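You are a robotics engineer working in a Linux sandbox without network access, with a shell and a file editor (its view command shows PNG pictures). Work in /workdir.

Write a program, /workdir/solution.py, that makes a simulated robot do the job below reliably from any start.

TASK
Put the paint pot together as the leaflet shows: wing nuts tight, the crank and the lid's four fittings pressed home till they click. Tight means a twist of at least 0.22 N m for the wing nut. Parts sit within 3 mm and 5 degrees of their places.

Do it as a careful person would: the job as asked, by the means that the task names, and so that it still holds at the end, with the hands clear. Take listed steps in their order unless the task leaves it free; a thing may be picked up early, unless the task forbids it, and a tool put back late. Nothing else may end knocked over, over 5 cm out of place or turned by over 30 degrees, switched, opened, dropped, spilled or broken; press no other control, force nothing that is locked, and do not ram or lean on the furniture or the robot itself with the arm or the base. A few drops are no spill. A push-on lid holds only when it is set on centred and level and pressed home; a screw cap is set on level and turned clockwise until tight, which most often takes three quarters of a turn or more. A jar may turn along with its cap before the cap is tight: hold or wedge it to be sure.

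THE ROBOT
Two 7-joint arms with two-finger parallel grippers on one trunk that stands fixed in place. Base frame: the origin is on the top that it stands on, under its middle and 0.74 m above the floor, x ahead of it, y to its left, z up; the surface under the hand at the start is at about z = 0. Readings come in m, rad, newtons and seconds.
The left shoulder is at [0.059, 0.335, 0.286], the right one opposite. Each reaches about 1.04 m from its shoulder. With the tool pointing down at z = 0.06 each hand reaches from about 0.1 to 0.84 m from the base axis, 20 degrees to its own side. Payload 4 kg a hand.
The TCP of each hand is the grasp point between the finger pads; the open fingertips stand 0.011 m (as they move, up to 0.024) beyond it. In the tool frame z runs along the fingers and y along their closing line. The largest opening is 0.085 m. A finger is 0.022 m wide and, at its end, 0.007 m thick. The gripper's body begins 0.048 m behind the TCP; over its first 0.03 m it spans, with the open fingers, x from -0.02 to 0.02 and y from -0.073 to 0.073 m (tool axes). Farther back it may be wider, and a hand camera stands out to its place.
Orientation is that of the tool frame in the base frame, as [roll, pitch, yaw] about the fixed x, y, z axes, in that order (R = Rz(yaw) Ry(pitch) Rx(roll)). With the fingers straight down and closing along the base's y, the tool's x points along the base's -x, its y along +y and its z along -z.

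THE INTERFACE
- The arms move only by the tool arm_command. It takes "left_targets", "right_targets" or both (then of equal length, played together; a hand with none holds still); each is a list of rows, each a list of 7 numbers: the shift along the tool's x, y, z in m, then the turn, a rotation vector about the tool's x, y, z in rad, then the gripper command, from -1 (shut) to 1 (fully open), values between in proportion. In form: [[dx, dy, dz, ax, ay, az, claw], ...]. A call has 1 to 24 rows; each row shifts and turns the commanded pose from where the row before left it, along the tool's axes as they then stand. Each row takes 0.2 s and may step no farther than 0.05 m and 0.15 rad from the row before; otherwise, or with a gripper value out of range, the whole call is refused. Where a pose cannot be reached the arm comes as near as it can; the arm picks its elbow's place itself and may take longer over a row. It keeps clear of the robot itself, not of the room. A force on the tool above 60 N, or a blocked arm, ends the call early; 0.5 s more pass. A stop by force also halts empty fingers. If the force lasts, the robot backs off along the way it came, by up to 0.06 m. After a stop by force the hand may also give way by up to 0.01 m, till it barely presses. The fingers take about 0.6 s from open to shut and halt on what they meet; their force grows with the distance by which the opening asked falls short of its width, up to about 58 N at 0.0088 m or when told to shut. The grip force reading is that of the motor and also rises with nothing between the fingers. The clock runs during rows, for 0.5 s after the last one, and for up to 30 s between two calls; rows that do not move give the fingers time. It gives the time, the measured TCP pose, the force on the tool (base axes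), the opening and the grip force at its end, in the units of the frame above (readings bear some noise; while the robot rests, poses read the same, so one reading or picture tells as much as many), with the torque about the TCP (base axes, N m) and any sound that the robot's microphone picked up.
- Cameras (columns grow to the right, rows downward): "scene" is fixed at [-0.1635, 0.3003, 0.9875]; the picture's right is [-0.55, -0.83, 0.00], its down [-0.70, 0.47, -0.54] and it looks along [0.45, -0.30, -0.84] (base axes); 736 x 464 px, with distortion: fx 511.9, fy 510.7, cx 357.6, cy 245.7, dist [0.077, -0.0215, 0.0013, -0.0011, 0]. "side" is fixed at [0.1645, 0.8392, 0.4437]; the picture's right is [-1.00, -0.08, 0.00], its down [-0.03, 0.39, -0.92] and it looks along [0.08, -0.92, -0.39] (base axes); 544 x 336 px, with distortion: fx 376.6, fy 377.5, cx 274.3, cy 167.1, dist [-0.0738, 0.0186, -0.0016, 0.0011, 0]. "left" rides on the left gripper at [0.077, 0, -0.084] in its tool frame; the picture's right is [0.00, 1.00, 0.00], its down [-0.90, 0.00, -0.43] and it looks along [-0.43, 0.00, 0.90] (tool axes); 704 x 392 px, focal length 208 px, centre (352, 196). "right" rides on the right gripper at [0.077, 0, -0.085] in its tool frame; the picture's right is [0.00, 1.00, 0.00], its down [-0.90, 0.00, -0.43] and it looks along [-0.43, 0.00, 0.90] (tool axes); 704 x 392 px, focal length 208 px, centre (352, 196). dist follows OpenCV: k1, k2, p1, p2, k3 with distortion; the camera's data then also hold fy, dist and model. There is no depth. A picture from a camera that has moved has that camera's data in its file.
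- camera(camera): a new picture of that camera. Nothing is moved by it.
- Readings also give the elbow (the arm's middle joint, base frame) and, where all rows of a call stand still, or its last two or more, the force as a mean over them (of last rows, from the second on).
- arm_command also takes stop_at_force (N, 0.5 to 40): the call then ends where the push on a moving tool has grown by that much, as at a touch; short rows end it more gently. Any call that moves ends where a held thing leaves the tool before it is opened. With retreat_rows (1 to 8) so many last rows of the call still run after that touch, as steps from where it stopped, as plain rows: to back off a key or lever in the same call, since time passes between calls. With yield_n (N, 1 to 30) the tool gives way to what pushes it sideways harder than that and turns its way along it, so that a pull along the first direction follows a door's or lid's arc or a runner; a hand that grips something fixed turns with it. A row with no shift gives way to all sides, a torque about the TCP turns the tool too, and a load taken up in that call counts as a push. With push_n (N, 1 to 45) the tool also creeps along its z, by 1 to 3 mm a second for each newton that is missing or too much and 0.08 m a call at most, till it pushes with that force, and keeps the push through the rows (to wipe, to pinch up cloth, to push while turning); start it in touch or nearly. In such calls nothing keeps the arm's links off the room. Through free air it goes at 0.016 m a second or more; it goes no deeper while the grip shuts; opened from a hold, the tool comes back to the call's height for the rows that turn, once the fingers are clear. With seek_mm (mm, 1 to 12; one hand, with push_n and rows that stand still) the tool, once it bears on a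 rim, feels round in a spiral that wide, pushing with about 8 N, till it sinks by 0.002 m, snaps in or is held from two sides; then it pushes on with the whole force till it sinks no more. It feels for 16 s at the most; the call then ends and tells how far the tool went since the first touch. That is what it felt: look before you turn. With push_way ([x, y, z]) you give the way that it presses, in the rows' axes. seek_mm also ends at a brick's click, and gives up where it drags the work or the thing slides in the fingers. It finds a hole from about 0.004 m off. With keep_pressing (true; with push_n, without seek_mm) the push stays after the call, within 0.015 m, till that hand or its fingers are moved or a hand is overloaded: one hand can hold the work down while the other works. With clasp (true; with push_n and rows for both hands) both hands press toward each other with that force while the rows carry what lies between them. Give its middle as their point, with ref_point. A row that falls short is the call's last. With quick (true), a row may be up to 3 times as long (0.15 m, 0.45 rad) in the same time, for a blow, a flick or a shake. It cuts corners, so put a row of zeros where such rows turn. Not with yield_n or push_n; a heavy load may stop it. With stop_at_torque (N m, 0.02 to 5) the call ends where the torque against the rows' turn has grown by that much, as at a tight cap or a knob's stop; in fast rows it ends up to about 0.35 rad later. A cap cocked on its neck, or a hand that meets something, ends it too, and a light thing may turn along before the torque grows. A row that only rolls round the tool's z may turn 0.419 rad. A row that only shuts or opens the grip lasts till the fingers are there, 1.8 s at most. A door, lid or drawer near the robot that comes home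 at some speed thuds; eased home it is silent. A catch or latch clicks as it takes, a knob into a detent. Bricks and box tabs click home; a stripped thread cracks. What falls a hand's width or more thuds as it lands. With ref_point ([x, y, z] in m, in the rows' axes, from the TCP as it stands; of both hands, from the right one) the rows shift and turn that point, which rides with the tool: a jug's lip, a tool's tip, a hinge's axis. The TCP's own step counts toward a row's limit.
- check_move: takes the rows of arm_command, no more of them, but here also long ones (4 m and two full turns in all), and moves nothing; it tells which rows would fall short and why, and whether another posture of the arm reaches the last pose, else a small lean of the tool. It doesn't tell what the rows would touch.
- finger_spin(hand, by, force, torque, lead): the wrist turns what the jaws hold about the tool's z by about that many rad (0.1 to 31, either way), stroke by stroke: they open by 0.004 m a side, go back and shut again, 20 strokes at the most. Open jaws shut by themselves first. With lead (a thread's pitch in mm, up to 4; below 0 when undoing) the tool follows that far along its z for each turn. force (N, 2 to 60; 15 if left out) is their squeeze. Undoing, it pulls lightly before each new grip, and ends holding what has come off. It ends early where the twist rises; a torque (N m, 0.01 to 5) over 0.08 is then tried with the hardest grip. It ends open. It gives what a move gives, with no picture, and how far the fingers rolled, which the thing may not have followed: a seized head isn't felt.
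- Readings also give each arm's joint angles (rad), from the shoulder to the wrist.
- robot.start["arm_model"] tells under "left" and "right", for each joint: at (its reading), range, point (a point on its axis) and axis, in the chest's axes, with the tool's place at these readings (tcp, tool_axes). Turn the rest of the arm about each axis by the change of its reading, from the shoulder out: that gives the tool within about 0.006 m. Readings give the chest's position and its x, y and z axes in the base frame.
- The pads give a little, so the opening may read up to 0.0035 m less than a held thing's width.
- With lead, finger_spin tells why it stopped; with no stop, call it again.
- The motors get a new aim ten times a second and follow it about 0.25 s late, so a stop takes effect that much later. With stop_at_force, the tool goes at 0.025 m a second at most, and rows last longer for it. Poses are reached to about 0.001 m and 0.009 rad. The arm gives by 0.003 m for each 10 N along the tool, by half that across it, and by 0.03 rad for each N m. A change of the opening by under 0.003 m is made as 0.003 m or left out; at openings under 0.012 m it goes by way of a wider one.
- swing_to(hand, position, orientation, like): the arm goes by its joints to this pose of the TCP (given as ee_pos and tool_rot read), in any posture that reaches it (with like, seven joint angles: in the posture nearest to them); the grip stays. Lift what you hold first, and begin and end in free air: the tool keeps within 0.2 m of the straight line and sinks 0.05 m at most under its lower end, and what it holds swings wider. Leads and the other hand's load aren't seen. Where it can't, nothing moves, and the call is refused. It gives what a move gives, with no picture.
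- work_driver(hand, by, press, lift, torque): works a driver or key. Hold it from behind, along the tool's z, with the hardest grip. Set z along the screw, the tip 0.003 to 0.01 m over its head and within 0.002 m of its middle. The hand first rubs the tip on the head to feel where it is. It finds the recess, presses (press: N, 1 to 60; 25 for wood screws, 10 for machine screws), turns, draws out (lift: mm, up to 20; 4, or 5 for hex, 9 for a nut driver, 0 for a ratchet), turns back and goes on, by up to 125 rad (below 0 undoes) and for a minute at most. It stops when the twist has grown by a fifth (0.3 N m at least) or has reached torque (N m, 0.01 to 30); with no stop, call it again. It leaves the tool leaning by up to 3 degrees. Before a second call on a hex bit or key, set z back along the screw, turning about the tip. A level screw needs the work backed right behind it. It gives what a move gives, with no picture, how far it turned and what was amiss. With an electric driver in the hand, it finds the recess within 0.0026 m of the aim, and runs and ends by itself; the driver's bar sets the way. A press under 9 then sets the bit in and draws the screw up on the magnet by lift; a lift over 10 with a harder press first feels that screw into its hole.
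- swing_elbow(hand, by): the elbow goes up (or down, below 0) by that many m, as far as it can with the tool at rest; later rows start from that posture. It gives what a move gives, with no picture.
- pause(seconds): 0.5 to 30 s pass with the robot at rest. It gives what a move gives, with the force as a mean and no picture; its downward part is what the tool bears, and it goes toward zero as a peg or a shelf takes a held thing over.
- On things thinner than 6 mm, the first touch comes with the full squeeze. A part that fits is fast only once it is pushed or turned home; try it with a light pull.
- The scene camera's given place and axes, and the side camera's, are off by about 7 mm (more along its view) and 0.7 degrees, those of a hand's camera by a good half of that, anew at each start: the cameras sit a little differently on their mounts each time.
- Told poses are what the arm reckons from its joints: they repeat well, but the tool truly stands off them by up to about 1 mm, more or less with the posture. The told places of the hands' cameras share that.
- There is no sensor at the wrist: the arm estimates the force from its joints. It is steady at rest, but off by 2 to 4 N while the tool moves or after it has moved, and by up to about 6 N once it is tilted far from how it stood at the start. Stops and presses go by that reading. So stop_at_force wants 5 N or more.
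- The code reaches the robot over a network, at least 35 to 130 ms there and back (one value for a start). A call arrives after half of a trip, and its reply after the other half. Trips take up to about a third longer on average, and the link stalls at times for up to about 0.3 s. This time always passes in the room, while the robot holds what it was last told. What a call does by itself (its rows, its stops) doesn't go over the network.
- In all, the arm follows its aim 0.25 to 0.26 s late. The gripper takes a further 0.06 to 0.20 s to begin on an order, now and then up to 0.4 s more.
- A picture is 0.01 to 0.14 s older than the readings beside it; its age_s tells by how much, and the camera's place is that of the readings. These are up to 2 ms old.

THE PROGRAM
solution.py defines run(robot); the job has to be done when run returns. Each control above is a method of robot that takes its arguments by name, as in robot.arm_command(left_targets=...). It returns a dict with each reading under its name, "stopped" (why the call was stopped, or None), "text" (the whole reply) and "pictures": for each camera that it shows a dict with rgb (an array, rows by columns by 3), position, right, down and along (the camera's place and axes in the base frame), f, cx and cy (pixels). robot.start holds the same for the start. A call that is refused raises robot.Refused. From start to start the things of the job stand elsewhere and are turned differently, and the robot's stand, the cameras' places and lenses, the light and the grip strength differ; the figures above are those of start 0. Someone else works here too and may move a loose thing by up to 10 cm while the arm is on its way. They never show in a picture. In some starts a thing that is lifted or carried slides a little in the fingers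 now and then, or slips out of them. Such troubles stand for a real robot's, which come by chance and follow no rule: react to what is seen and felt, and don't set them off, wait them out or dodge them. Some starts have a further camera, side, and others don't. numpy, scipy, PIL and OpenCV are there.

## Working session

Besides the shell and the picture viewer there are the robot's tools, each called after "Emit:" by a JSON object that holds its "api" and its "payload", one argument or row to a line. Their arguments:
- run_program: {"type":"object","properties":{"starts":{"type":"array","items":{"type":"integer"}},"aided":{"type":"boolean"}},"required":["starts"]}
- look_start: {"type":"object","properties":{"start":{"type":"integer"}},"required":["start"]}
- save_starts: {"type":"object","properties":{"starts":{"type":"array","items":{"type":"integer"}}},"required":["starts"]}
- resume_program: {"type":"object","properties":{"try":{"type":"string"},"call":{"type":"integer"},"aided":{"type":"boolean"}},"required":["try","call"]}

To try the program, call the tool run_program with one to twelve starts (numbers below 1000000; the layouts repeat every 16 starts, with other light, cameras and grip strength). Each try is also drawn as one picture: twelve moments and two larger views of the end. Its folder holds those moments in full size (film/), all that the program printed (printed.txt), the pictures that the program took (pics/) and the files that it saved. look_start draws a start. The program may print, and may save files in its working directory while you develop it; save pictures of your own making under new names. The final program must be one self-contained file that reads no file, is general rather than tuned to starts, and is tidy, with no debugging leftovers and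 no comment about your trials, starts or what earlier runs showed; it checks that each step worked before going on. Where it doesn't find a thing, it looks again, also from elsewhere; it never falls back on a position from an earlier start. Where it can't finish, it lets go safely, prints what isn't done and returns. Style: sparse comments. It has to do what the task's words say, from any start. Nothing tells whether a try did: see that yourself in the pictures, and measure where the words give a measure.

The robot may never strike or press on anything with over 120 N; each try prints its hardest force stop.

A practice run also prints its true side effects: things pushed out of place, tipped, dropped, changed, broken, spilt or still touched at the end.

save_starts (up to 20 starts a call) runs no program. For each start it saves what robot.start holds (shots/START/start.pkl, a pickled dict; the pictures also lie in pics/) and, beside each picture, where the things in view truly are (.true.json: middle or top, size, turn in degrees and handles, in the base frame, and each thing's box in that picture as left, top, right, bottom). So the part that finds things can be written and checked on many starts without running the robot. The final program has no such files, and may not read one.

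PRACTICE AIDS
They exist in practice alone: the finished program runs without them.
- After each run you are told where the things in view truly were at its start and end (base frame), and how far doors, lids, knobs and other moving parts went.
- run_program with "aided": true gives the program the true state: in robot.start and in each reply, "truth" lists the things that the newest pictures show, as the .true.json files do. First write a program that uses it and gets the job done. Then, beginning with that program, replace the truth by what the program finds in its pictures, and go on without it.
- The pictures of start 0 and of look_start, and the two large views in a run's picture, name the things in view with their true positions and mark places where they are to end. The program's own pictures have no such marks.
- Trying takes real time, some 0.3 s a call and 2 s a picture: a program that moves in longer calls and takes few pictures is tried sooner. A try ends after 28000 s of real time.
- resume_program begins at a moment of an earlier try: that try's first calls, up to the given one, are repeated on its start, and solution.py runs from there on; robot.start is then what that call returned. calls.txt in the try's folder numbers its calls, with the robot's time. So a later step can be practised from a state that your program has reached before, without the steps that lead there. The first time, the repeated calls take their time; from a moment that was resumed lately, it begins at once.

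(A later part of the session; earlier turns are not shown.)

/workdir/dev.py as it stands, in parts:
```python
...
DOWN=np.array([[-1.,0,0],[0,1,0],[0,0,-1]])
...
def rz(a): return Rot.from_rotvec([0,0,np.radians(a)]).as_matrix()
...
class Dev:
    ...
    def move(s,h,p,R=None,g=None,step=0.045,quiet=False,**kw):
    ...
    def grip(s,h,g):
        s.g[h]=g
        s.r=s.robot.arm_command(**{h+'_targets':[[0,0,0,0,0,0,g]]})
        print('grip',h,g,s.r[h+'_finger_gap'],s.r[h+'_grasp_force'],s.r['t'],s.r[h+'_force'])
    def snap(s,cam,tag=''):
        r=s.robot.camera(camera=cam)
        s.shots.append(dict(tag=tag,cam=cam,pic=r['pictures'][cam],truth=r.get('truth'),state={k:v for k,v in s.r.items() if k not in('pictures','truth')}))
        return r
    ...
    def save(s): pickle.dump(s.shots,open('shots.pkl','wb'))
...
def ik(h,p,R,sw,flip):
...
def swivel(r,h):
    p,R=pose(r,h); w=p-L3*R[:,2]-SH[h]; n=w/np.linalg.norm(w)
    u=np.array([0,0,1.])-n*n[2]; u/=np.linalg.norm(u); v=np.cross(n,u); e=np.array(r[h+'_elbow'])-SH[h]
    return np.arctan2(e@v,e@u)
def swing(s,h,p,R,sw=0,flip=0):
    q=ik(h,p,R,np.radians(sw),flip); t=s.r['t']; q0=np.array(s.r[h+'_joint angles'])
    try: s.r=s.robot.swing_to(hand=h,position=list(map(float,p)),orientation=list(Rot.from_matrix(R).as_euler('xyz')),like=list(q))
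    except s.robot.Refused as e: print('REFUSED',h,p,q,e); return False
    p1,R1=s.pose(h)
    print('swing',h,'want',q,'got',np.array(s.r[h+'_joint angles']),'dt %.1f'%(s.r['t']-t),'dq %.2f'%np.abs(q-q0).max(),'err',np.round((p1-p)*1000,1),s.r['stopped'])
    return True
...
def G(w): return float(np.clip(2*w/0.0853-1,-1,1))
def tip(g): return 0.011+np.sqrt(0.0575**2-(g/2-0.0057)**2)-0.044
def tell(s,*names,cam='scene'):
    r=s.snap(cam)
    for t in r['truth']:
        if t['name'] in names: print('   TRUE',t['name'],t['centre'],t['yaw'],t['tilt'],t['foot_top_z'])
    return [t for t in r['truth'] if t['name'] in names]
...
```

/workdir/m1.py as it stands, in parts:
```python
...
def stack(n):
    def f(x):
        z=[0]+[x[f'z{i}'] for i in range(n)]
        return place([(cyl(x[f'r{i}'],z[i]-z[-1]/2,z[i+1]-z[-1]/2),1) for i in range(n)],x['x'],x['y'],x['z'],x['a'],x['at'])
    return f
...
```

View /workdir/tmp/a.png

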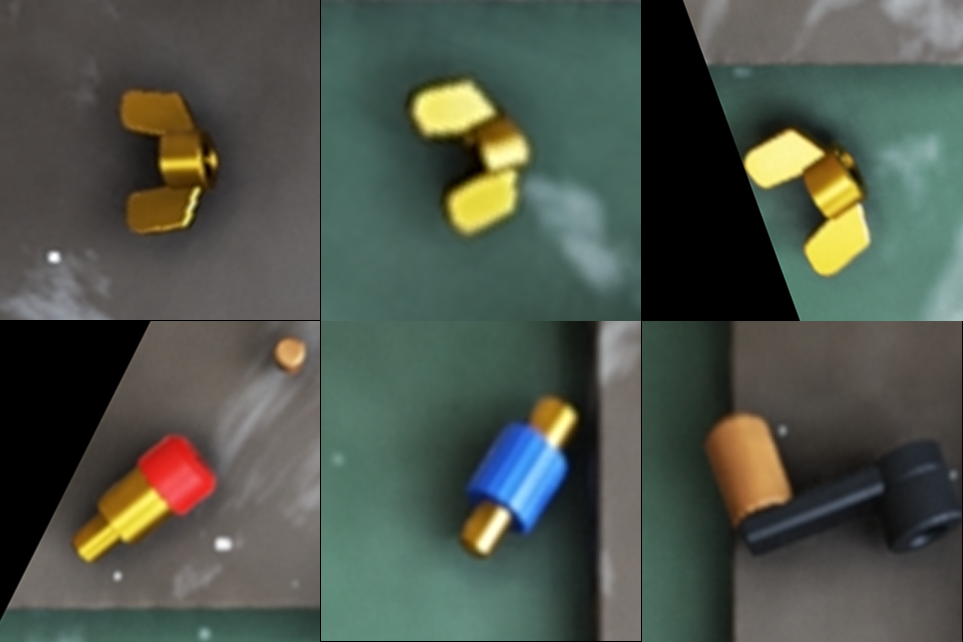

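```bash
cd /workdir && cat >> dev.py <<'E'
Z=np.array([0,0,1.])
def U(a): return np.array([np.cos(np.radians(a)),np.sin(np.radians(a)),0])
def tilted(az,th,up=True):
    u=U(az); s,c=np.sin(np.radians(th)),np.cos(np.radians(th))
    z=-u*s-Z*c; x=(-u*c+Z*s)*(1 if up else -1)
    return np.stack([x,np.cross(z,x),z],1)
LIM=np.array([3.05,2.2,3.05,2.53,3.05,2.04,3.05])
def goto(s,h,p,R,sws=(0,20,-20,40,-40)):
    q0=np.array(s.r[h+'_joint angles']); best=None
    for sw in sws:
        for fl in (0,1):
            q=ik(h,p,R,np.radians(sw),fl)
            if not (np.abs(q)<LIM-0.08).all(): continue
            c=np.abs(q-q0).max()+abs(sw)/40+5*(np.abs(q)>LIM-0.3).sum()
            if best is None or c<best[0]: best=(c,sw,fl)
    if best is None: print('NO POSTURE',p); return False
    return s.swing(h,p,R,best[1],best[2])
def fine(s,h,p,R=None,**kw):
    s.move(h,p,R,quiet=True,**kw); s.move(h,p,R,quiet=True)
Dev.goto=goto; Dev.fine=fine
E
cat > solution.py <<'E'
import sys,time; sys.path.insert(0,'/workdir')
from dev import *
def run(robot):
    d=Dev(robot); t0=time.time(); P=np.array([0.37,-0.145,0]); h='right'
    d.g['right']=G(0.05); d.g['left']=G(0.03)
    d.goto('left',np.array([0.4,0.25,0.3]),rz(90)@DOWN)
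    n=[t for t in d.tell('wing nut') if t['centre'][1]<-0.3][0]; c=np.array(n['centre']); az=n['yaw']-90
    R=rz(az)@DOWN; d.goto(h,c+Z*0.15,R); d.grip(h,G(0.05))
    g=c+U(az)*0.005; g[2]=0.0135+tip(0.036)
    d.fine(h,g,R); d.grip(h,-1); d.move(h,g+Z*0.03,R)
    az=-30; R=rz(az)@DOWN; S=np.array([0.36,-0.33,0.02]); g=S+U(az)*0.005; g[2]=0.0135+tip(0.036)
    d.move(h,g+Z*0.03,rz(-150)@DOWN); d.fine(h,g+Z*0.01,R); d.move(h,g,R,step=0.005); d.grip(h,G(0.05)); d.move(h,g+Z*0.15,R)
    d.tell('wing nut')
    R=tilted(az,45); con=S+U(az)*0.007
    tcp=con+R[:,2]*(0.005-tip(0.036))+R[:,0]*0.0068
    d.move(h,tcp+Z*0.1,R); d.snap(h,'pre'); d.move(h,tcp+Z*0.02,R);d.fine(h,tcp,R); d.snap(h,'pre'); d.grip(h,-1); d.snap(h,'held')
    d.move(h,tcp+Z*0.2,R); d.tell('wing nut')
    base=R.T@(S-U(az)*0.01075-tcp)
    R2=tilted(-70,45,False); stud=P+0.076*U(-55)
    p=stud+Z*0.150-R2@base
    d.goto(h,p+Z*0.04,R2); d.fine(h,p,R2); d.snap(h,'over'); d.tell('wing nut')
    d.save()
    d.move(h,p-Z*0.012,R2,step=0.002,stop_at_force=6); print(d.r['text']); d.snap(h,'on'); d.tell('wing nut')
    d.grip(h,G(0.05)); d.snap(h,'let go'); d.tell('wing nut')
    d.move(h,p-R2[:,2]*0.05,R2); d.tell('wing nut')
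    print('real',time.time()-t0,d.r['t'])
    d.save()
E
```

```text
(no output)
```

Emit:
{"api": "resume_program", "payload": {
  "try": "008_start0",
  "call": 98,
  "aided": true
}}

```text
start 0: the program ran to its end; ended at 166 s after 38 calls; force stops 0; side effects: none; picture: runs/009_start0/film.png
truly, at the start (base frame, m): pot liner middle [0.455, -0.345, 0.061], turned -90.0 degrees; paint stirrer middle [0.161, -0.068, 0.077], turned -130.0 degrees; lid gasket middle [0.3, -0.475, 0.025], turned -90.0 degrees; pot lid middle [0.43, 0.085, 0.04], turned -90.0 degrees; nylon washer middle [0.245, 0.005, 0.023], turned -90.0 degrees; nylon washer middle [0.245, 0.06, 0.023], turned -90.0 degrees; nylon washer middle [0.245, 0.115, 0.023], turned -90.0 degrees; wing nut middle [0.292, -0.316, 0.02], turned -177.0 degrees; wing nut middle [0.161, -0.249, 0.008], turned -161.0 degrees; wing nut middle [0.168, 0.13, 0.008], turned -146.0 degrees; pressure gauge middle [0.183, 0.186, 0.02], turned -109.0 degrees; relief valve middle [0.227, 0.278, 0.02], turned 128.0 degrees; air coupler middle [0.365, 0.355, 0.009], turned 57.0 degrees; pickup tube middle [0.455, -0.485, 0.072], turned -90.0 degrees; stirrer crank middle [0.485, 0.308, 0.021], turned 110.0 degrees; paint pot middle [0.37, -0.145, 0.078], turned -90.0 degrees
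truly, at the end (base frame, m): pot liner middle [0.382, -0.118, 0.069], turned -91.0 degrees; paint stirrer middle [0.381, -0.116, 0.106], turned -154.0 degrees; pot lid middle [0.382, -0.117, 0.136], turned -92.0 degrees; nylon washer middle [0.306, -0.115, 0.126], turned -95.0 degrees; nylon washer middle [0.428, -0.056, 0.126], turned -101.0 degrees; nylon washer middle [0.408, -0.154, 0.126], turned -88.0 degrees; wing nut middle [0.362, -0.316, 0.023], turned -16.0 degrees; wing nut middle [0.161, -0.249, 0.008], turned -161.0 degrees; wing nut middle [0.168, 0.13, 0.008], turned -146.0 degrees; pressure gauge middle [0.183, 0.186, 0.02], turned -109.0 degrees; relief valve middle [0.225, 0.277, 0.02], turned -156.0 degrees; air coupler middle [0.365, 0.355, 0.009], turned 57.0 degrees; pickup tube middle [0.455, -0.485, 0.072], turned -90.0 degrees; stirrer crank middle [0.485, 0.308, 0.021], turned 110.0 degrees; paint pot middle [0.382, -0.117, 0.078], turned -91.0 degrees; pot board middle [0.48, -0.145, 0.036], turned -90.0 degrees
at [ 0.3591 -0.3282  0.0622] err [-13.9   9.3  24.5] [-40.83 -22.5  -59.26] None 144.4 F [0.5, -2.0, -0.9] gap 0.05
grip right -1 0.0 41.6 145.8 [0.4, -2.1, -0.9]
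right at [ 0.3585 -0.3277  0.0632] err [ -14.5    9.8 -174.5] [-40.83 -22.5  -59.26] None 146.7 F [1.0, -2.2, -1.3] gap 0.0
   TRUE wing nut [0.362, -0.316, 0.023] -16.0 0 [0.012, 0.034]
   TRUE wing nut [0.161, -0.249, 0.008] -161.0 90 [0.0, 0.016]
   TRUE wing nut [0.168, 0.13, 0.008] -146.0 90 [0.0, 0.016]
swing right want [-0.2251  0.5356 -0.      1.7805 -0.6505  1.3722 -0.6808] got [-0.23   0.532 -0.005  1.782 -0.646  1.368 -0.684] dt 12.9 dq 3.74 err [0.3 0.1 0.1] None
   TRUE wing nut [0.362, -0.316, 0.023] -16.0 0 [0.012, 0.034]
   TRUE wing nut [0.161, -0.249, 0.008] -161.0 90 [0.0, 0.016]
   TRUE wing nut [0.168, 0.13, 0.008] -146.0 90 [0.0, 0.016]
right at [ 0.4195 -0.224   0.1641] err [-0.1 -0.2  0.3] [-0.1   0.21  0.04] None 163.0 F [-1.5, -1.0, 2.4] gap 0.0
t: 163.0
left_ee_pos: [0.3998, 0.2501, 0.3005]
left_tool_rot: [3.138, -0.002, -1.573]
left_force: [1.3, 1.5, -1.3]
left_torque: [-0.08, 0.14, 0.0]
left_finger_gap: 0.0304
left_grasp_force: 0.0
left_joint angles: [0.279, 0.119, 0.063, 1.756, -0.009, 1.272, 1.356]
left_elbow: [0.1091, 0.3209, 0.704]
right_ee_pos: [0.4195, -0.224, 0.1641]
right_tool_rot: [3.136, 0.785, -1.225]
right_force: [-1.5, -1.0, 2.4]
right_torque: [0.01, -0.3, -0.23]
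right_finger_gap: 0.0
right_grasp_force: 41.5
right_joint angles: [-0.234, 0.628, -0.009, 1.827, -0.665, 1.26, -0.599]
right_elbow: [0.3, -0.3919, 0.6262]
right joints allow a turn about the tool's z of: [2.793, -5.585]
chest position: [0.0, -0.0001, 0.2859]
chest axes: [[1.0, 0.0, 0.0], [0.0, 1.0, 0.0], [0.0, 0.0, 1.0]]
stops so far: 1
   TRUE wing nut [0.362, -0.316, 0.023] -16.0 0 [0.012, 0.034]
   TRUE wing nut [0.161, -0.249, 0.008] -161.0 90 [0.0, 0.016]
   TRUE wing nut [0.168, 0.13, 0.008] -146.0 90 [0.0, 0.016]
grip right 0.17233294255568588 0.0496 0.1 164.3 [-1.4, -1.0, 2.4]
   TRUE wing nut [0.362, -0.316, 0.023] -16.0 0 [0.012, 0.034]
   TRUE wing nut [0.161, -0.249, 0.008] -161.0 90 [0.0, 0.016]
   TRUE wing nut [0.168, 0.13, 0.008] -146.0 90 [0.0, 0.016]
right at [ 0.4314 -0.257   0.212 ] err [-0.3  0.1  0.9] [-0.28 -0.13 -0.04] None 165.5 F [-0.8, -0.5, -0.3] gap 0.0496
   TRUE wing nut [0.362, -0.316, 0.023] -16.0 0 [0.012, 0.034]
   TRUE wing nut [0.161, -0.249, 0.008] -161.0 90 [0.0, 0.016]
   TRUE wing nut [0.168, 0.13, 0.008] -146.0 90 [0.0, 0.016]
real 138.436913728714 165.5
```

```bash
cd /workdir && cut -c1-260 runs/009_start0/printed.txt | head -30
```

```text
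swing left want [ 0.2311  0.1178  0.      1.7577 -0.      1.2661  1.3397] got [ 0.281  0.117  0.063  1.756 -0.009  1.272  1.356] dt 4.1 dq 0.99 err [-0.2  0.1  0.6] None
   TRUE wing nut [0.29, -0.316, 0.02] -177.0 90 [0.007, 0.033]
   TRUE wing nut [0.161, -0.249, 0.008] -161.0 90 [0.0, 0.016]
   TRUE wing nut [0.168, 0.13, 0.008] -146.0 90 [0.0, 0.016]
swing right want [-1.2196  0.5236 -1.7486  2.3468 -2.5151 -0.9962  0.6927] got [-1.154  0.545 -1.656  2.32  -2.475 -0.991  0.7  ] dt 9.8 dq 3.17 err [0.5 0.4 0. ] None
grip right 0.17233294255568588 0.0504 0.0 126.7 [1.7, -0.1, 1.2]
grip right -1 0.0364 57.6 130.6 [0.8, 0.2, 0.7]
right at [ 0.2904 -0.311   0.0668] err [0.7 0.  0.1] [-0.23  0.08  0.08] None 131.6 F [-1.1, -2.3, -0.3] gap 0.036
right at [ 0.3647 -0.3324  0.0667] err [0.4 0.1 0. ] [-0.09 -0.25 -0.26] None 135.2 F [-0.1, -0.9, 1.1] gap 0.036
right at [ 0.3652 -0.3336  0.0612] err [ 0.9 -1.1 14.5] [  0.12   0.3  -68.18] stopped in row 7 (right hand): the arm was blocked; the commanded pose is now the measured one 137.7 F [-1.3, 1.0, -1.5] gap 0.036
right at [ 0.3642 -0.3336  0.06  ] err [-0.1 -1.1 13.3] [  0.21  -0.14 -64.29] None 138.8 F [1.1, -1.6, 1.4] gap 0.036
right at [ 0.3639 -0.3318  0.06  ] err [-0.4  0.7 23.3] [  0.21  -0.13 -63.83] None 139.6 F [1.1, -1.3, 0.8] gap 0.036
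grip right 0.17233294255568588 0.05 0.0 140.5 [1.1, -1.3, 1.1]
right at [ 0.3633 -0.3317  0.0612] err [  -1.     0.8 -125.5] [  0.21  -0.13 -63.25] None 141.3 F [1.9, -0.8, 0.3] gap 0.05
   TRUE wing nut [0.362, -0.316, 0.023] -16.0 0 [0.012, 0.034]
   TRUE wing nut [0.161, -0.249, 0.008] -161.0 90 [0.0, 0.016]
   TRUE wing nut [0.168, 0.13, 0.008] -146.0 90 [0.0, 0.016]
right at [ 0.362  -0.3306  0.0625] err [-11.    6.9 -75.2] [-41.39 -22.59 -59.93] None 142.1 F [1.9, -1.2, -2.2] gap 0.05
right at [ 0.3615 -0.3304  0.0624] err [-11.5   7.1   4.7] [-41.27 -22.74 -59.5 ] None 142.9 F [2.6, -0.3, -1.0] gap 0.05
right at [ 0.3607 -0.3289  0.0619] err [-12.3   8.6  24.2] [-41.32 -22.63 -59.46] None 143.7 F [1.7, -1.9, -0.1] gap 0.05
right at [ 0.3591 -0.3282  0.0622] err [-13.9   9.3  24.5] [-40.83 -22.5  -59.26] None 144.4 F [0.5, -2.0, -0.9] gap 0.05
grip right -1 0.0 41.6 145.8 [0.4, -2.1, -0.9]
right at [ 0.3585 -0.3277  0.0632] err [ -14.5    9.8 -174.5] [-40.83 -22.5  -59.26] None 146.7 F [1.0, -2.2, -1.3] gap 0.0
   TRUE wing nut [0.362, -0.316, 0.023] -16.0 0 [0.012, 0.034]
   TRUE wing nut [0.161, -0.249, 0.008] -161.0 90 [0.0, 0.016]
   TRUE wing nut [0.168, 0.13, 0.008] -146.0 90 [0.0, 0.016]
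swing right want [-0.2251  0.5356 -0.      1.7805 -0.6505  1.3722 -0.6808] got [-0.23   0.532 -0.005  1.782 -0.646  1.368 -0.684] dt 12.9 dq 3.74 err [0.3 0.1 0.1] None
   TRUE wing nut [0.362, -0.316, 0.023] -16.0 0 [0.012, 0.034]
   TRUE wing nut [0.161, -0.249, 0.008] -161.0 90 [0.0, 0.016]
   TRUE wing nut [0.168, 0.13, 0.008] -146.0 90 [0.0, 0.016]
```

View /workdir/runs/009_start0/film.png

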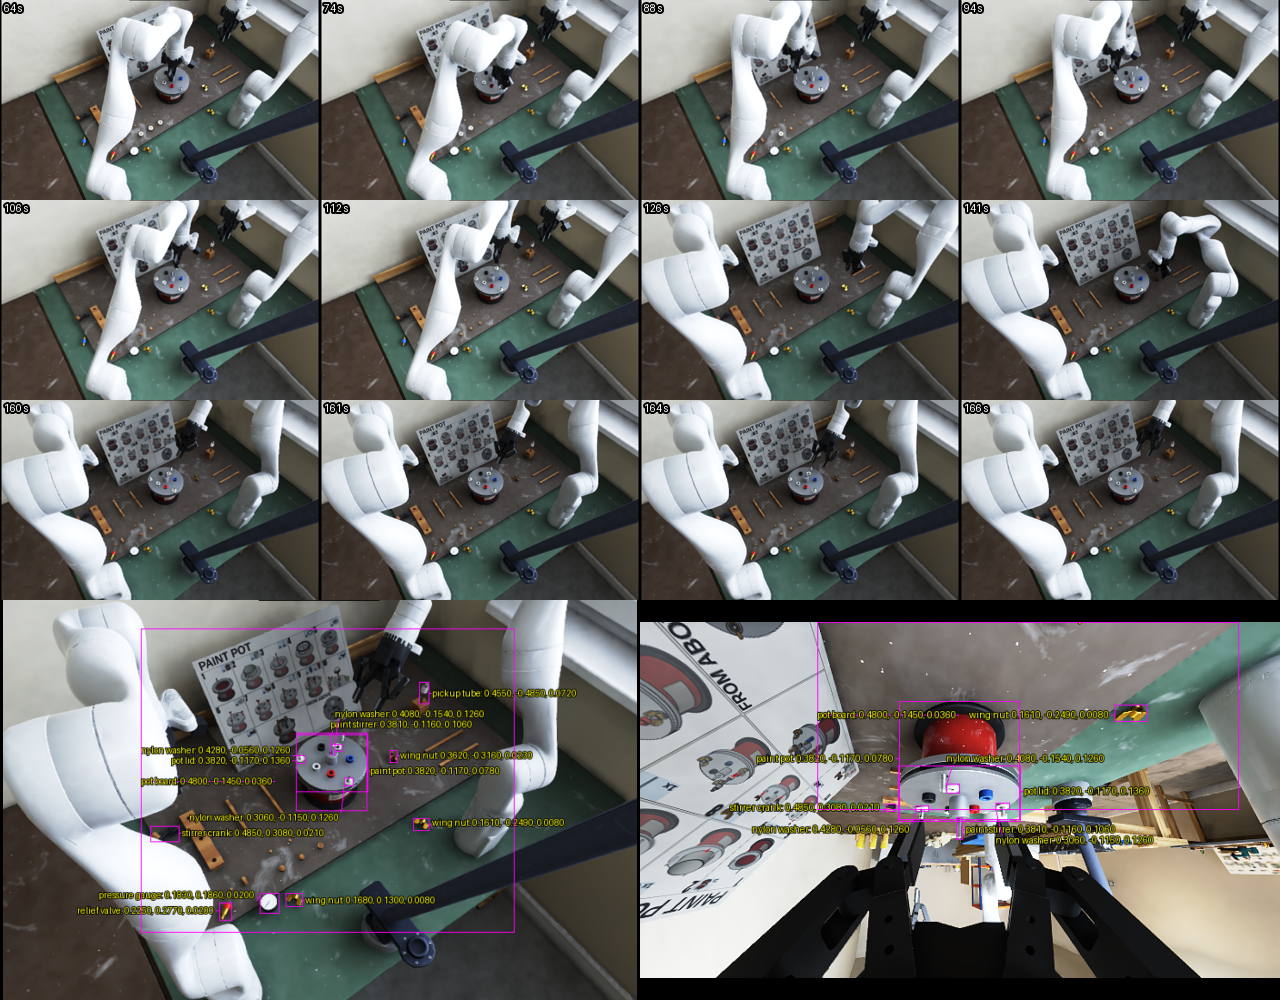

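```bash
cd /workdir && cut -c1-200 runs/008_start0/printed.txt | tail -8
cat > solution.py <<'E'
import sys,time; sys.path.insert(0,'/workdir')
from dev import *
def run(robot):
    d=Dev(robot); t0=time.time(); h='left'; print('begin',time.strftime('%X'))
    def T(s):
        nonlocal t0
        print(s,'real %.1f'%(time.time()-t0),'sim',d.r['t'],np.array(d.r[h+'_joint angles']),np.round(np.degrees(swivel(d.r,h)),1)); t0=time.time()
    d.move(h,[0.36,0.25,0.34],DOWN,quiet=True); T('move')
    d.r=robot.arm_command(left_targets=[[0,0,0,0,0,-0.41,1]]*8); T('pure roll')
    d.r=robot.arm_command(left_targets=[[0,0,0,0,0,0.14,1]]*12); T('slow pure roll')
    d.r=robot.arm_command(left_targets=[[0,0,0.001,0,0,-0.14,1]]*12); T('mixed roll')
    d.r=robot.swing_elbow(hand=h,by=0.2); T('elbow')
    d.snap(h); T('pic')
    d.snap(h); T('pic')
    d.snap('scene'); T('scene pic')
    d.r=robot.pause(seconds=10); T('pause')
    d.swing(h,np.array([0.36,0.25,0.34]),rz(90)@DOWN); T('swing')
    r=robot.check_move(left_targets=[[0.1,0,0,0,0,0,1]]); T('check'); print(r['text'][:300])
    print('end',time.strftime('%X'))
E
```

```text
grip left -1 0.022 57.5 100.6 [-0.3, 3.8, -1.6]
left at [ 0.4137 -0.2063  0.1507] err [ 0.1 -0.5  0.4] [-0.07 -0.06 -0.03] None 109.0 F [0.3, 1.4, -1.0] gap 0.022
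grip left -0.29660023446658856 0.0304 0.2 110.0 [0.2, 1.5, -1.0]
   TRUE pot lid [0.371, -0.144, 0.136] -90.0 0 [0.118, 0.154]
   TRUE nylon washer [0.294, -0.144, 0.126] -90.0 0 [0.124, 0.128]
   TRUE nylon washer [0.414, -0.083, 0.126] -91.0 0 [0.124, 0.128]
   TRUE nylon washer [0.414, -0.207, 0.126] -92.0 0 [0.124, 0.128]
real 77.4885721206665 111.7
```

Emit:
{"api": "run_program", "payload": {
  "starts": [0,1,2,3,4,5],
  "aided": true
}}

```text
start 0: the program ran to its end; ended at 28 s after 11 calls; force stops 0; side effects: none; picture: runs/010_start0/film.png
truly, at the start (base frame, m): pot liner middle [0.455, -0.345, 0.061], turned -90.0 degrees; paint stirrer middle [0.161, -0.068, 0.077], turned -130.0 degrees; lid gasket middle [0.3, -0.475, 0.025], turned -90.0 degrees; pot lid middle [0.43, 0.085, 0.04], turned -90.0 degrees; nylon washer middle [0.245, 0.005, 0.023], turned -90.0 degrees; nylon washer middle [0.245, 0.06, 0.023], turned -90.0 degrees; nylon washer middle [0.245, 0.115, 0.023], turned -90.0 degrees; wing nut middle [0.292, -0.316, 0.02], turned -177.0 degrees; wing nut middle [0.161, -0.249, 0.008], turned -161.0 degrees; wing nut middle [0.168, 0.13, 0.008], turned -146.0 degrees; pressure gauge middle [0.183, 0.186, 0.02], turned -109.0 degrees; relief valve middle [0.227, 0.278, 0.02], turned 128.0 degrees; air coupler middle [0.365, 0.355, 0.009], turned 57.0 degrees; pickup tube middle [0.455, -0.485, 0.072], turned -90.0 degrees; stirrer crank middle [0.485, 0.308, 0.021], turned 110.0 degrees; paint pot middle [0.37, -0.145, 0.078], turned -90.0 degrees
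truly, at the end (base frame, m): pot liner middle [0.455, -0.345, 0.061], turned -90.0 degrees; paint stirrer middle [0.161, -0.068, 0.077], turned -130.0 degrees; lid gasket middle [0.3, -0.475, 0.025], turned -90.0 degrees; pot lid middle [0.43, 0.085, 0.04], turned -90.0 degrees; nylon washer middle [0.245, 0.005, 0.023], turned -90.0 degrees; nylon washer middle [0.245, 0.06, 0.023], turned -90.0 degrees; nylon washer middle [0.245, 0.115, 0.023], turned -90.0 degrees; wing nut middle [0.292, -0.316, 0.02], turned -177.0 degrees; wing nut middle [0.161, -0.249, 0.008], turned -161.0 degrees; wing nut middle [0.168, 0.13, 0.008], turned -146.0 degrees; pressure gauge middle [0.183, 0.186, 0.02], turned -109.0 degrees; relief valve middle [0.227, 0.278, 0.02], turned 128.0 degrees; air coupler middle [0.365, 0.355, 0.009], turned 57.0 degrees; pickup tube middle [0.455, -0.485, 0.072], turned -90.0 degrees; stirrer crank middle [0.485, 0.308, 0.021], turned 110.0 degrees; paint pot middle [0.37, -0.145, 0.078], turned -90.0 degrees
begin 08:39:42
move real 0.7 sim 0.8 [-0.269  0.017 -0.532  1.738  0.01   1.384  2.875] -1.6
pure roll real 4.5 sim 4.7 [-0.175  0.017 -0.436  1.738  0.009  1.389 -0.405] -1.6
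slow pure roll real 2.8 sim 7.7 [-0.175  0.016 -0.436  1.74   0.007  1.388  1.283] -1.6
mixed roll real 2.8 sim 10.6 [-0.129  0.023 -0.393  1.772  0.01   1.351 -0.407] -1.7
elbow real 0.8 sim 11.4 [-0.129  0.021 -0.394  1.772  0.01   1.351 -0.407] -1.7
pic real 0.5 sim 11.4 [-0.129  0.021 -0.394  1.772  0.01   1.351 -0.407] -1.7
pic real 0.5 sim 11.4 [-0.129  0.021 -0.394  1.772  0.01   1.351 -0.407] -1.7
scene pic real 0.8 sim 11.4 [-0.129  0.021 -0.394  1.772  0.01   1.351 -0.407] -1.7
pause real 8.4 sim 22.2 [-0.129  0.021 -0.394  1.772  0.01   1.351 -0.407] -1.7
swing left want [ 0.2606  0.0034 -0.      1.7504  0.      1.3878  1.3102] got [-0.134  0.016 -0.393  1.74   0.003  1.388  1.309] dt 5.7 dq 1.72 err [ 0.1 -0.2  0. ] None
swing real 4.9 sim 27.9 [-0.134  0.016 -0.393  1.74   0.003  1.388  1.309] -1.4
check real 0.3 sim 27.9 [-0.134  0.016 -0.393  1.74   0.003  1.388  1.309] -1.4
every row is in reach
end 08:40:09

start 1: the program ran to its end; ended at 28 s after 11 calls; force stops 0; side effects: none; picture: runs/010_start1/film.png
truly, at the start (base frame, m): pot liner middle [0.472, -0.363, 0.061], turned 71.0 degrees; paint stirrer middle [0.495, -0.576, 0.089], turned 143.0 degrees; lid gasket middle [0.3, -0.475, 0.025], turned -90.0 degrees; pot lid middle [0.43, 0.085, 0.04], turned -90.0 degrees; nylon washer middle [0.245, 0.005, 0.023], turned -90.0 degrees; nylon washer middle [0.245, 0.06, 0.023], turned -90.0 degrees; nylon washer middle [0.245, 0.115, 0.023], turned -90.0 degrees; wing nut middle [0.232, -0.181, 0.02], turned -147.0 degrees; wing nut middle [0.231, 0.299, 0.02], turned -67.0 degrees; wing nut middle [0.183, 0.187, 0.008], turned -56.0 degrees; pressure gauge middle [0.423, 0.301, 0.032], turned -148.0 degrees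; relief valve middle [0.425, 0.202, 0.02], turned -45.0 degrees; air coupler middle [0.327, 0.29, 0.021], turned 150.0 degrees; pickup tube middle [0.455, -0.485, 0.072], turned -90.0 degrees; stirrer crank middle [0.294, 0.239, 0.021], turned 103.0 degrees; paint pot middle [0.37, -0.145, 0.078], turned -90.0 degrees
truly, at the end (base frame, m): pot liner middle [0.472, -0.363, 0.061], turned 71.0 degrees; paint stirrer middle [0.495, -0.576, 0.089], turned 143.0 degrees; lid gasket middle [0.3, -0.475, 0.025], turned -90.0 degrees; pot lid middle [0.43, 0.085, 0.04], turned -90.0 degrees; nylon washer middle [0.245, 0.005, 0.023], turned -90.0 degrees; nylon washer middle [0.245, 0.06, 0.023], turned -90.0 degrees; nylon washer middle [0.245, 0.115, 0.023], turned -90.0 degrees; wing nut middle [0.232, -0.181, 0.02], turned -147.0 degrees; wing nut middle [0.231, 0.299, 0.02], turned -67.0 degrees; wing nut middle [0.183, 0.187, 0.008], turned -56.0 degrees; pressure gauge middle [0.423, 0.301, 0.032], turned -148.0 degrees; relief valve middle [0.425, 0.202, 0.02], turned -45.0 degrees; air coupler middle [0.327, 0.29, 0.021], turned 150.0 degrees; pickup tube middle [0.455, -0.485, 0.072], turned -90.0 degrees; stirrer crank middle [0.294, 0.239, 0.021], turned 103.0 degrees; paint pot middle [0.37, -0.145, 0.078], turned -90.0 degrees
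begin 08:39:21
move real 1.0 sim 1.0 [-0.255  0.016 -0.513  1.742  0.007  1.382  2.88 ] -1.5
pure roll real 3.3 sim 4.9 [-0.166  0.016 -0.422  1.738  0.002  1.389 -0.398] -1.6
slow pure roll real 2.6 sim 7.9 [-0.162  0.016 -0.426  1.74   0.009  1.388  1.278] -1.6
mixed roll real 3.0 sim 10.8 [-0.119  0.024 -0.38   1.772  0.007  1.351 -0.403] -1.8
elbow real 0.9 sim 11.7 [-0.119  0.024 -0.382  1.772  0.009  1.351 -0.4  ] -1.8
pic real 0.7 sim 11.7 [-0.119  0.024 -0.382  1.772  0.009  1.351 -0.4  ] -1.8
pic real 0.5 sim 11.7 [-0.119  0.024 -0.382  1.772  0.009  1.351 -0.4  ] -1.8
scene pic real 0.6 sim 11.7 [-0.119  0.024 -0.382  1.772  0.009  1.351 -0.4  ] -1.8
pause real 8.6 sim 22.5 [-0.119  0.024 -0.382  1.772  0.009  1.351 -0.4  ] -1.8
swing left want [ 0.2606  0.0034 -0.      1.7504  0.      1.3878  1.3102] got [-0.124  0.016 -0.387  1.738  0.009  1.389  1.307] dt 5.6 dq 1.71 err [ 0.3 -0.4  0.2] None
swing real 5.6 sim 28.1 [-0.124  0.016 -0.387  1.738  0.009  1.389  1.307] -1.5
check real 0.3 sim 28.1 [-0.124  0.016 -0.387  1.738  0.009  1.389  1.307] -1.5
every row is in reach
end 08:39:48

start 2: the program ran to its end; ended at 28 s after 11 calls; force stops 0; side effects: none; picture: runs/010_start2/film.png
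truly, at the start (base frame, m): pot liner middle [0.4, -0.223, 0.061], turned -173.0 degrees; paint stirrer middle [0.232, -0.175, 0.089], turned -78.0 degrees; lid gasket middle [0.3, -0.375, 0.025], turned -90.0 degrees; pot lid middle [0.43, 0.185, 0.04], turned -90.0 degrees; nylon washer middle [0.245, 0.105, 0.023], turned -90.0 degrees; nylon washer middle [0.245, 0.16, 0.023], turned -90.0 degrees; nylon washer middle [0.245, 0.215, 0.023], turned -90.0 degrees; wing nut middle [0.17, -0.073, 0.008], turned 102.0 degrees; wing nut middle [0.236, -0.06, 0.02], turned -168.0 degrees; wing nut middle [0.266, 0.258, 0.02], turned -92.0 degrees; pressure gauge middle [0.245, 0.416, 0.032], turned 112.0 degrees; relief valve middle [0.492, 0.408, 0.02], turned 12.0 degrees; air coupler middle [0.281, 0.083, 0.021], turned 135.0 degrees; pickup tube middle [0.455, -0.385, 0.072], turned -90.0 degrees; stirrer crank middle [0.208, 0.262, 0.019], turned 35.0 degrees; paint pot middle [0.37, -0.045, 0.078], turned -90.0 degrees
truly, at the end (base frame, m): pot liner middle [0.4, -0.223, 0.061], turned -173.0 degrees; paint stirrer middle [0.232, -0.175, 0.089], turned -78.0 degrees; lid gasket middle [0.3, -0.375, 0.025], turned -90.0 degrees; pot lid middle [0.43, 0.185, 0.04], turned -90.0 degrees; nylon washer middle [0.245, 0.105, 0.023], turned -90.0 degrees; nylon washer middle [0.245, 0.16, 0.023], turned -90.0 degrees; nylon washer middle [0.245, 0.215, 0.023], turned -90.0 degrees; wing nut middle [0.17, -0.073, 0.008], turned 102.0 degrees; wing nut middle [0.236, -0.06, 0.02], turned -168.0 degrees; wing nut middle [0.266, 0.258, 0.02], turned -92.0 degrees; pressure gauge middle [0.245, 0.416, 0.032], turned 112.0 degrees; relief valve middle [0.492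, 0.408, 0.02], turned 12.0 degrees; air coupler middle [0.281, 0.083, 0.021], turned 135.0 degrees; pickup tube middle [0.455, -0.385, 0.072], turned -90.0 degrees; stirrer crank middle [0.208, 0.262, 0.019], turned 35.0 degrees; paint pot middle [0.37, -0.045, 0.078], turned -90.0 degrees
begin 08:39:42
move real 1.1 sim 1.4 [ 2.061 -0.476  1.265  1.78   0.457  1.52   2.285] -41.4
pure roll real 3.2 sim 4.8 [ 1.056 -0.026  0.791  1.772  0.016  1.388 -0.41 ] -2.0
slow pure roll real 2.4 sim 7.8 [ 1.023 -0.023  0.756  1.768  0.017  1.389  1.272] -1.8
mixed roll real 3.4 sim 10.8 [ 0.927 -0.01   0.674  1.799  0.003  1.351 -0.396] -1.1
elbow real 1.0 sim 11.7 [ 0.929 -0.01   0.675  1.799  0.003  1.351 -0.394] -1.1
pic real 0.8 sim 11.7 [ 0.929 -0.01   0.675  1.799  0.003  1.351 -0.394] -1.1
pic real 0.9 sim 11.7 [ 0.929 -0.01   0.675  1.799  0.003  1.351 -0.394] -1.1
scene pic real 0.8 sim 11.7 [ 0.929 -0.01   0.675  1.799  0.003  1.351 -0.394] -1.1
pause real 7.7 sim 22.5 [ 0.929 -0.01   0.675  1.799  0.003  1.351 -0.394] -1.1
swing left want [ 0.2606  0.0034 -0.      1.7504  0.      1.3878  1.3102] got [ 0.894 -0.016  0.63   1.766  0.012  1.388  1.307] dt 5.7 dq 1.70 err [ 0.  -0.1  0. ] None
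swing real 4.5 sim 28.2 [ 0.894 -0.016  0.63   1.766  0.012  1.388  1.307] -1.4
check real 0.6 sim 28.2 [ 0.894 -0.016  0.63   1.766  0.012  1.388  1.307] -1.4
every row is in reach
end 08:40:09

start 3: the program ran to its end; ended at 28 s after 11 calls; force stops 0; side effects: none; picture: runs/010_start3/film.png
truly, at the start (base frame, m): pot liner middle [0.351, -0.322, 0.061], turned -5.0 degrees; paint stirrer middle [0.161, -0.118, 0.089], turned 73.0 degrees; lid gasket middle [0.25, -0.475, 0.025], turned -90.0 degrees; pot lid middle [0.38, 0.085, 0.04], turned -90.0 degrees; nylon washer middle [0.195, 0.005, 0.023], turned -90.0 degrees; nylon washer middle [0.195, 0.06, 0.023], turned -90.0 degrees; nylon washer middle [0.195, 0.115, 0.023], turned -90.0 degrees; wing nut middle [0.133, -0.227, 0.007], turned -121.0 degrees; wing nut middle [0.295, 0.316, 0.02], turned -19.0 degrees; wing nut middle [0.11, -0.039, 0.008], turned -29.0 degrees; pressure gauge middle [0.195, 0.246, 0.032], turned -66.0 degrees; relief valve middle [0.266, 0.024, 0.02], turned -114.0 degrees; air coupler middle [0.41, 0.298, 0.021], turned -168.0 degrees; pickup tube middle [0.405, -0.485, 0.072], turned -90.0 degrees; stirrer crank middle [0.449, 0.21, 0.021], turned -149.0 degrees; paint pot middle [0.32, -0.145, 0.078], turned -90.0 degrees
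truly, at the end (base frame, m): pot liner middle [0.351, -0.322, 0.061], turned -5.0 degrees; paint stirrer middle [0.161, -0.118, 0.089], turned 73.0 degrees; lid gasket middle [0.25, -0.475, 0.025], turned -90.0 degrees; pot lid middle [0.38, 0.085, 0.04], turned -90.0 degrees; nylon washer middle [0.195, 0.005, 0.023], turned -90.0 degrees; nylon washer middle [0.195, 0.06, 0.023], turned -90.0 degrees; nylon washer middle [0.195, 0.115, 0.023], turned -90.0 degrees; wing nut middle [0.133, -0.227, 0.007], turned -121.0 degrees; wing nut middle [0.295, 0.316, 0.02], turned -19.0 degrees; wing nut middle [0.11, -0.039, 0.008], turned -29.0 degrees; pressure gauge middle [0.195, 0.246, 0.032], turned -66.0 degrees; relief valve middle [0.266, 0.024, 0.02], turned -114.0 degrees; air coupler middle [0.41, 0.298, 0.021], turned -168.0 degrees; pickup tube middle [0.405, -0.485, 0.072], turned -90.0 degrees; stirrer crank middle [0.449, 0.21, 0.021], turned -149.0 degrees; paint pot middle [0.32, -0.145, 0.078], turned -90.0 degrees
begin 08:39:22
move real 1.1 sim 1.2 [-0.208  0.012 -0.464  1.74   0.003  1.386  2.883] -1.3
pure roll real 3.1 sim 5.1 [-0.127  0.017 -0.384  1.737  0.003  1.391 -0.4  ] -1.5
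slow pure roll real 3.4 sim 8.0 [-0.129  0.017 -0.389  1.737  0.007  1.391  1.285] -1.5
mixed roll real 4.0 sim 11.0 [-0.086  0.021 -0.349  1.773  0.009  1.349 -0.405] -1.5
elbow real 1.1 sim 11.8 [-0.087  0.021 -0.349  1.773  0.009  1.351 -0.401] -1.5
pic real 0.7 sim 11.8 [-0.087  0.021 -0.349  1.773  0.009  1.351 -0.401] -1.5
pic real 0.5 sim 11.8 [-0.087  0.021 -0.349  1.773  0.009  1.351 -0.401] -1.5
scene pic real 0.8 sim 11.8 [-0.087  0.021 -0.349  1.773  0.009  1.351 -0.401] -1.5
pause real 8.7 sim 22.6 [-0.087  0.021 -0.349  1.773  0.009  1.351 -0.401] -1.5
swing left want [ 0.2606  0.0034 -0.      1.7504  0.      1.3878  1.3102] got [-0.094  0.01  -0.353  1.744  0.003  1.384  1.312] dt 5.6 dq 1.71 err [ 0.4 -0.1 -0.1] None
swing real 6.4 sim 28.2 [-0.094  0.01  -0.353  1.744  0.003  1.384  1.312] -1.3
check real 0.5 sim 28.2 [-0.094  0.01  -0.353  1.744  0.003  1.384  1.312] -1.3
every row is in reach
end 08:39:53

start 4: the program ran to its end; ended at 29 s after 11 calls; force stops 0; side effects: none; picture: runs/010_start4/film.png
truly, at the start (base frame, m): pot liner middle [0.455, -0.345, 0.061], turned -90.0 degrees; paint stirrer middle [0.161, -0.027, 0.077], turned -67.0 degrees; lid gasket middle [0.3, -0.475, 0.025], turned -90.0 degrees; pot lid middle [0.43, 0.085, 0.04], turned -90.0 degrees; nylon washer middle [0.245, 0.005, 0.023], turned -90.0 degrees; nylon washer middle [0.245, 0.06, 0.023], turned -90.0 degrees; nylon washer middle [0.245, 0.115, 0.023], turned -90.0 degrees; wing nut middle [0.399, 0.284, 0.02], turned -8.0 degrees; wing nut middle [0.191, 0.056, 0.01], turned -176.0 degrees; wing nut middle [0.243, -0.199, 0.02], turned -31.0 degrees; pressure gauge middle [0.232, 0.229, 0.032], turned 146.0 degrees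; relief valve middle [0.503, 0.288, 0.02], turned -115.0 degrees; air coupler middle [0.202, 0.177, 0.021], turned -166.0 degrees; pickup tube middle [0.455, -0.485, 0.072], turned -90.0 degrees; stirrer crank middle [0.292, 0.316, 0.021], turned -118.0 degrees; paint pot middle [0.37, -0.145, 0.078], turned -90.0 degrees
truly, at the end (base frame, m): pot liner middle [0.455, -0.345, 0.061], turned -90.0 degrees; paint stirrer middle [0.161, -0.027, 0.077], turned -67.0 degrees; lid gasket middle [0.3, -0.475, 0.025], turned -90.0 degrees; pot lid middle [0.43, 0.085, 0.04], turned -90.0 degrees; nylon washer middle [0.245, 0.005, 0.023], turned -90.0 degrees; nylon washer middle [0.245, 0.06, 0.023], turned -90.0 degrees; nylon washer middle [0.245, 0.115, 0.023], turned -90.0 degrees; wing nut middle [0.399, 0.284, 0.02], turned -8.0 degrees; wing nut middle [0.191, 0.056, 0.01], turned -176.0 degrees; wing nut middle [0.243, -0.199, 0.02], turned -31.0 degrees; pressure gauge middle [0.232, 0.229, 0.032], turned 146.0 degrees; relief valve middle [0.503, 0.288, 0.02], turned -115.0 degrees; air coupler middle [0.202, 0.177, 0.021], turned -166.0 degrees; pickup tube middle [0.455, -0.485, 0.072], turned -90.0 degrees; stirrer crank middle [0.292, 0.316, 0.021], turned -118.0 degrees; paint pot middle [0.37, -0.145, 0.078], turned -90.0 degrees
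begin 08:39:21
move real 1.9 sim 1.9 [-0.03   0.009 -0.286  1.745  0.002  1.386  2.883] -1.3
pure roll real 3.9 sim 5.9 [ 0.017  0.01  -0.243  1.744  0.005  1.388 -0.403] -1.4
slow pure roll real 2.9 sim 8.8 [ 0.01   0.01  -0.246  1.744  0.     1.388  1.285] -1.4
mixed roll real 3.0 sim 11.8 [ 0.033  0.016 -0.225  1.78   0.002  1.346 -0.394] -1.2
elbow real 0.9 sim 12.6 [ 0.031  0.016 -0.225  1.778  0.002  1.346 -0.394] -1.2
pic real 0.7 sim 12.6 [ 0.031  0.016 -0.225  1.778  0.002  1.346 -0.394] -1.2
pic real 0.6 sim 12.6 [ 0.031  0.016 -0.225  1.778  0.002  1.346 -0.394] -1.2
scene pic real 0.7 sim 12.6 [ 0.031  0.016 -0.225  1.778  0.002  1.346 -0.394] -1.2
pause real 9.3 sim 23.3 [ 0.031  0.016 -0.225  1.778  0.002  1.346 -0.394] -1.2
swing left want [ 0.2606  0.0034 -0.      1.7504  0.      1.3878  1.3102] got [ 0.026  0.007 -0.232  1.747  0.002  1.384  1.311] dt 5.7 dq 1.70 err [-0.1 -0.2 -0.2] None
swing real 6.4 sim 29.0 [ 0.026  0.007 -0.232  1.747  0.002  1.384  1.311] -1.3
check real 0.3 sim 29.0 [ 0.026  0.007 -0.232  1.747  0.002  1.384  1.311] -1.3
every row is in reach
end 08:39:52

start 5: the program ran to its end; ended at 29 s after 11 calls; force stops 0; side effects: none; picture: runs/010_start5/film.png
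truly, at the start (base frame, m): pot liner middle [0.405, -0.345, 0.061], turned -90.0 degrees; paint stirrer middle [0.226, -0.348, 0.089], turned -151.0 degrees; lid gasket middle [0.25, -0.475, 0.025], turned -90.0 degrees; pot lid middle [0.38, 0.085, 0.04], turned -90.0 degrees; nylon washer middle [0.195, 0.005, 0.023], turned -90.0 degrees; nylon washer middle [0.195, 0.06, 0.023], turned -90.0 degrees; nylon washer middle [0.195, 0.115, 0.023], turned -90.0 degrees; wing nut middle [0.2, 0.155, 0.02], turned -178.0 degrees; wing nut middle [0.226, 0.316, 0.02], turned -74.0 degrees; wing nut middle [0.183, -0.137, 0.02], turned 171.0 degrees; pressure gauge middle [0.168, 0.24, 0.032], turned 75.0 degrees; relief valve middle [0.339, 0.324, 0.02], turned -159.0 degrees; air coupler middle [0.268, 0.267, 0.021], turned 79.0 degrees; pickup tube middle [0.405, -0.485, 0.072], turned -90.0 degrees; stirrer crank middle [0.409, 0.318, 0.021], turned -46.0 degrees; leaflet middle [0.602, -0.145, 0.145], turned -90.0 degrees
truly, at the end (base frame, m): pot liner middle [0.405, -0.345, 0.061], turned -90.0 degrees; paint stirrer middle [0.226, -0.348, 0.089], turned -151.0 degrees; lid gasket middle [0.25, -0.475, 0.025], turned -90.0 degrees; pot lid middle [0.38, 0.085, 0.04], turned -90.0 degrees; nylon washer middle [0.195, 0.005, 0.023], turned -90.0 degrees; nylon washer middle [0.195, 0.06, 0.023], turned -90.0 degrees; nylon washer middle [0.195, 0.115, 0.023], turned -90.0 degrees; wing nut middle [0.2, 0.155, 0.02], turned -178.0 degrees; wing nut middle [0.226, 0.316, 0.02], turned -74.0 degrees; wing nut middle [0.183, -0.137, 0.02], turned 171.0 degrees; pressure gauge middle [0.168, 0.24, 0.032], turned 75.0 degrees; relief valve middle [0.339,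 0.324, 0.02], turned -159.0 degrees; air coupler middle [0.268, 0.267, 0.021], turned 79.0 degrees; pickup tube middle [0.405, -0.485, 0.072], turned -90.0 degrees; stirrer crank middle [0.409, 0.318, 0.021], turned -46.0 degrees; leaflet middle [0.602, -0.145, 0.145], turned -90.0 degrees
begin 08:39:22
move real 1.4 sim 1.6 [ 0.056  0.009 -0.201  1.747  0.002  1.386  2.889] -1.2
pure roll real 3.9 sim 5.5 [ 0.082  0.01  -0.171  1.744  0.     1.391 -0.393] -1.3
slow pure roll real 3.8 sim 8.5 [ 0.077  0.007 -0.18   1.747  0.     1.386  1.285] -1.1
mixed roll real 3.5 sim 11.5 [ 0.091  0.012 -0.164  1.782  0.     1.346 -0.393] -1.2
elbow real 1.2 sim 12.4 [ 0.091  0.012 -0.164  1.78   0.     1.347 -0.391] -1.2
pic real 0.7 sim 12.4 [ 0.091  0.012 -0.164  1.78   0.     1.347 -0.391] -1.2
pic real 0.6 sim 12.4 [ 0.091  0.012 -0.164  1.78   0.     1.347 -0.391] -1.2
scene pic real 0.7 sim 12.4 [ 0.091  0.012 -0.164  1.78   0.     1.347 -0.391] -1.2
pause real 9.4 sim 23.4 [ 0.091  0.012 -0.164  1.78   0.     1.347 -0.391] -1.2
swing left want [ 0.2606  0.0034 -0.      1.7504  0.      1.3878  1.3102] got [ 0.082  0.007 -0.176  1.749  0.002  1.384  1.309] dt 5.7 dq 1.70 err [-0.2 -0.3 -0.6] None
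swing real 4.7 sim 29.1 [ 0.082  0.007 -0.176  1.749  0.002  1.384  1.309] -1.1
check real 0.5 sim 29.1 [ 0.082  0.007 -0.176  1.749  0.002  1.384  1.309] -1.1
every row is in reach
end 08:39:53
```

```bash
cd /workdir; grep -H -E "^(begin|end)" runs/01[0-5]*/printed.txt
```

```text
runs/010_start0/printed.txt:begin 08:39:42
runs/010_start0/printed.txt:end 08:40:09
runs/010_start1/printed.txt:begin 08:39:21
runs/010_start1/printed.txt:end 08:39:48
runs/010_start2/printed.txt:begin 08:39:42
runs/010_start2/printed.txt:end 08:40:09
runs/010_start3/printed.txt:begin 08:39:22
runs/010_start3/printed.txt:end 08:39:53
runs/010_start4/printed.txt:begin 08:39:21
runs/010_start4/printed.txt:end 08:39:52
runs/010_start5/printed.txt:begin 08:39:22
runs/010_start5/printed.txt:end 08:39:53
```

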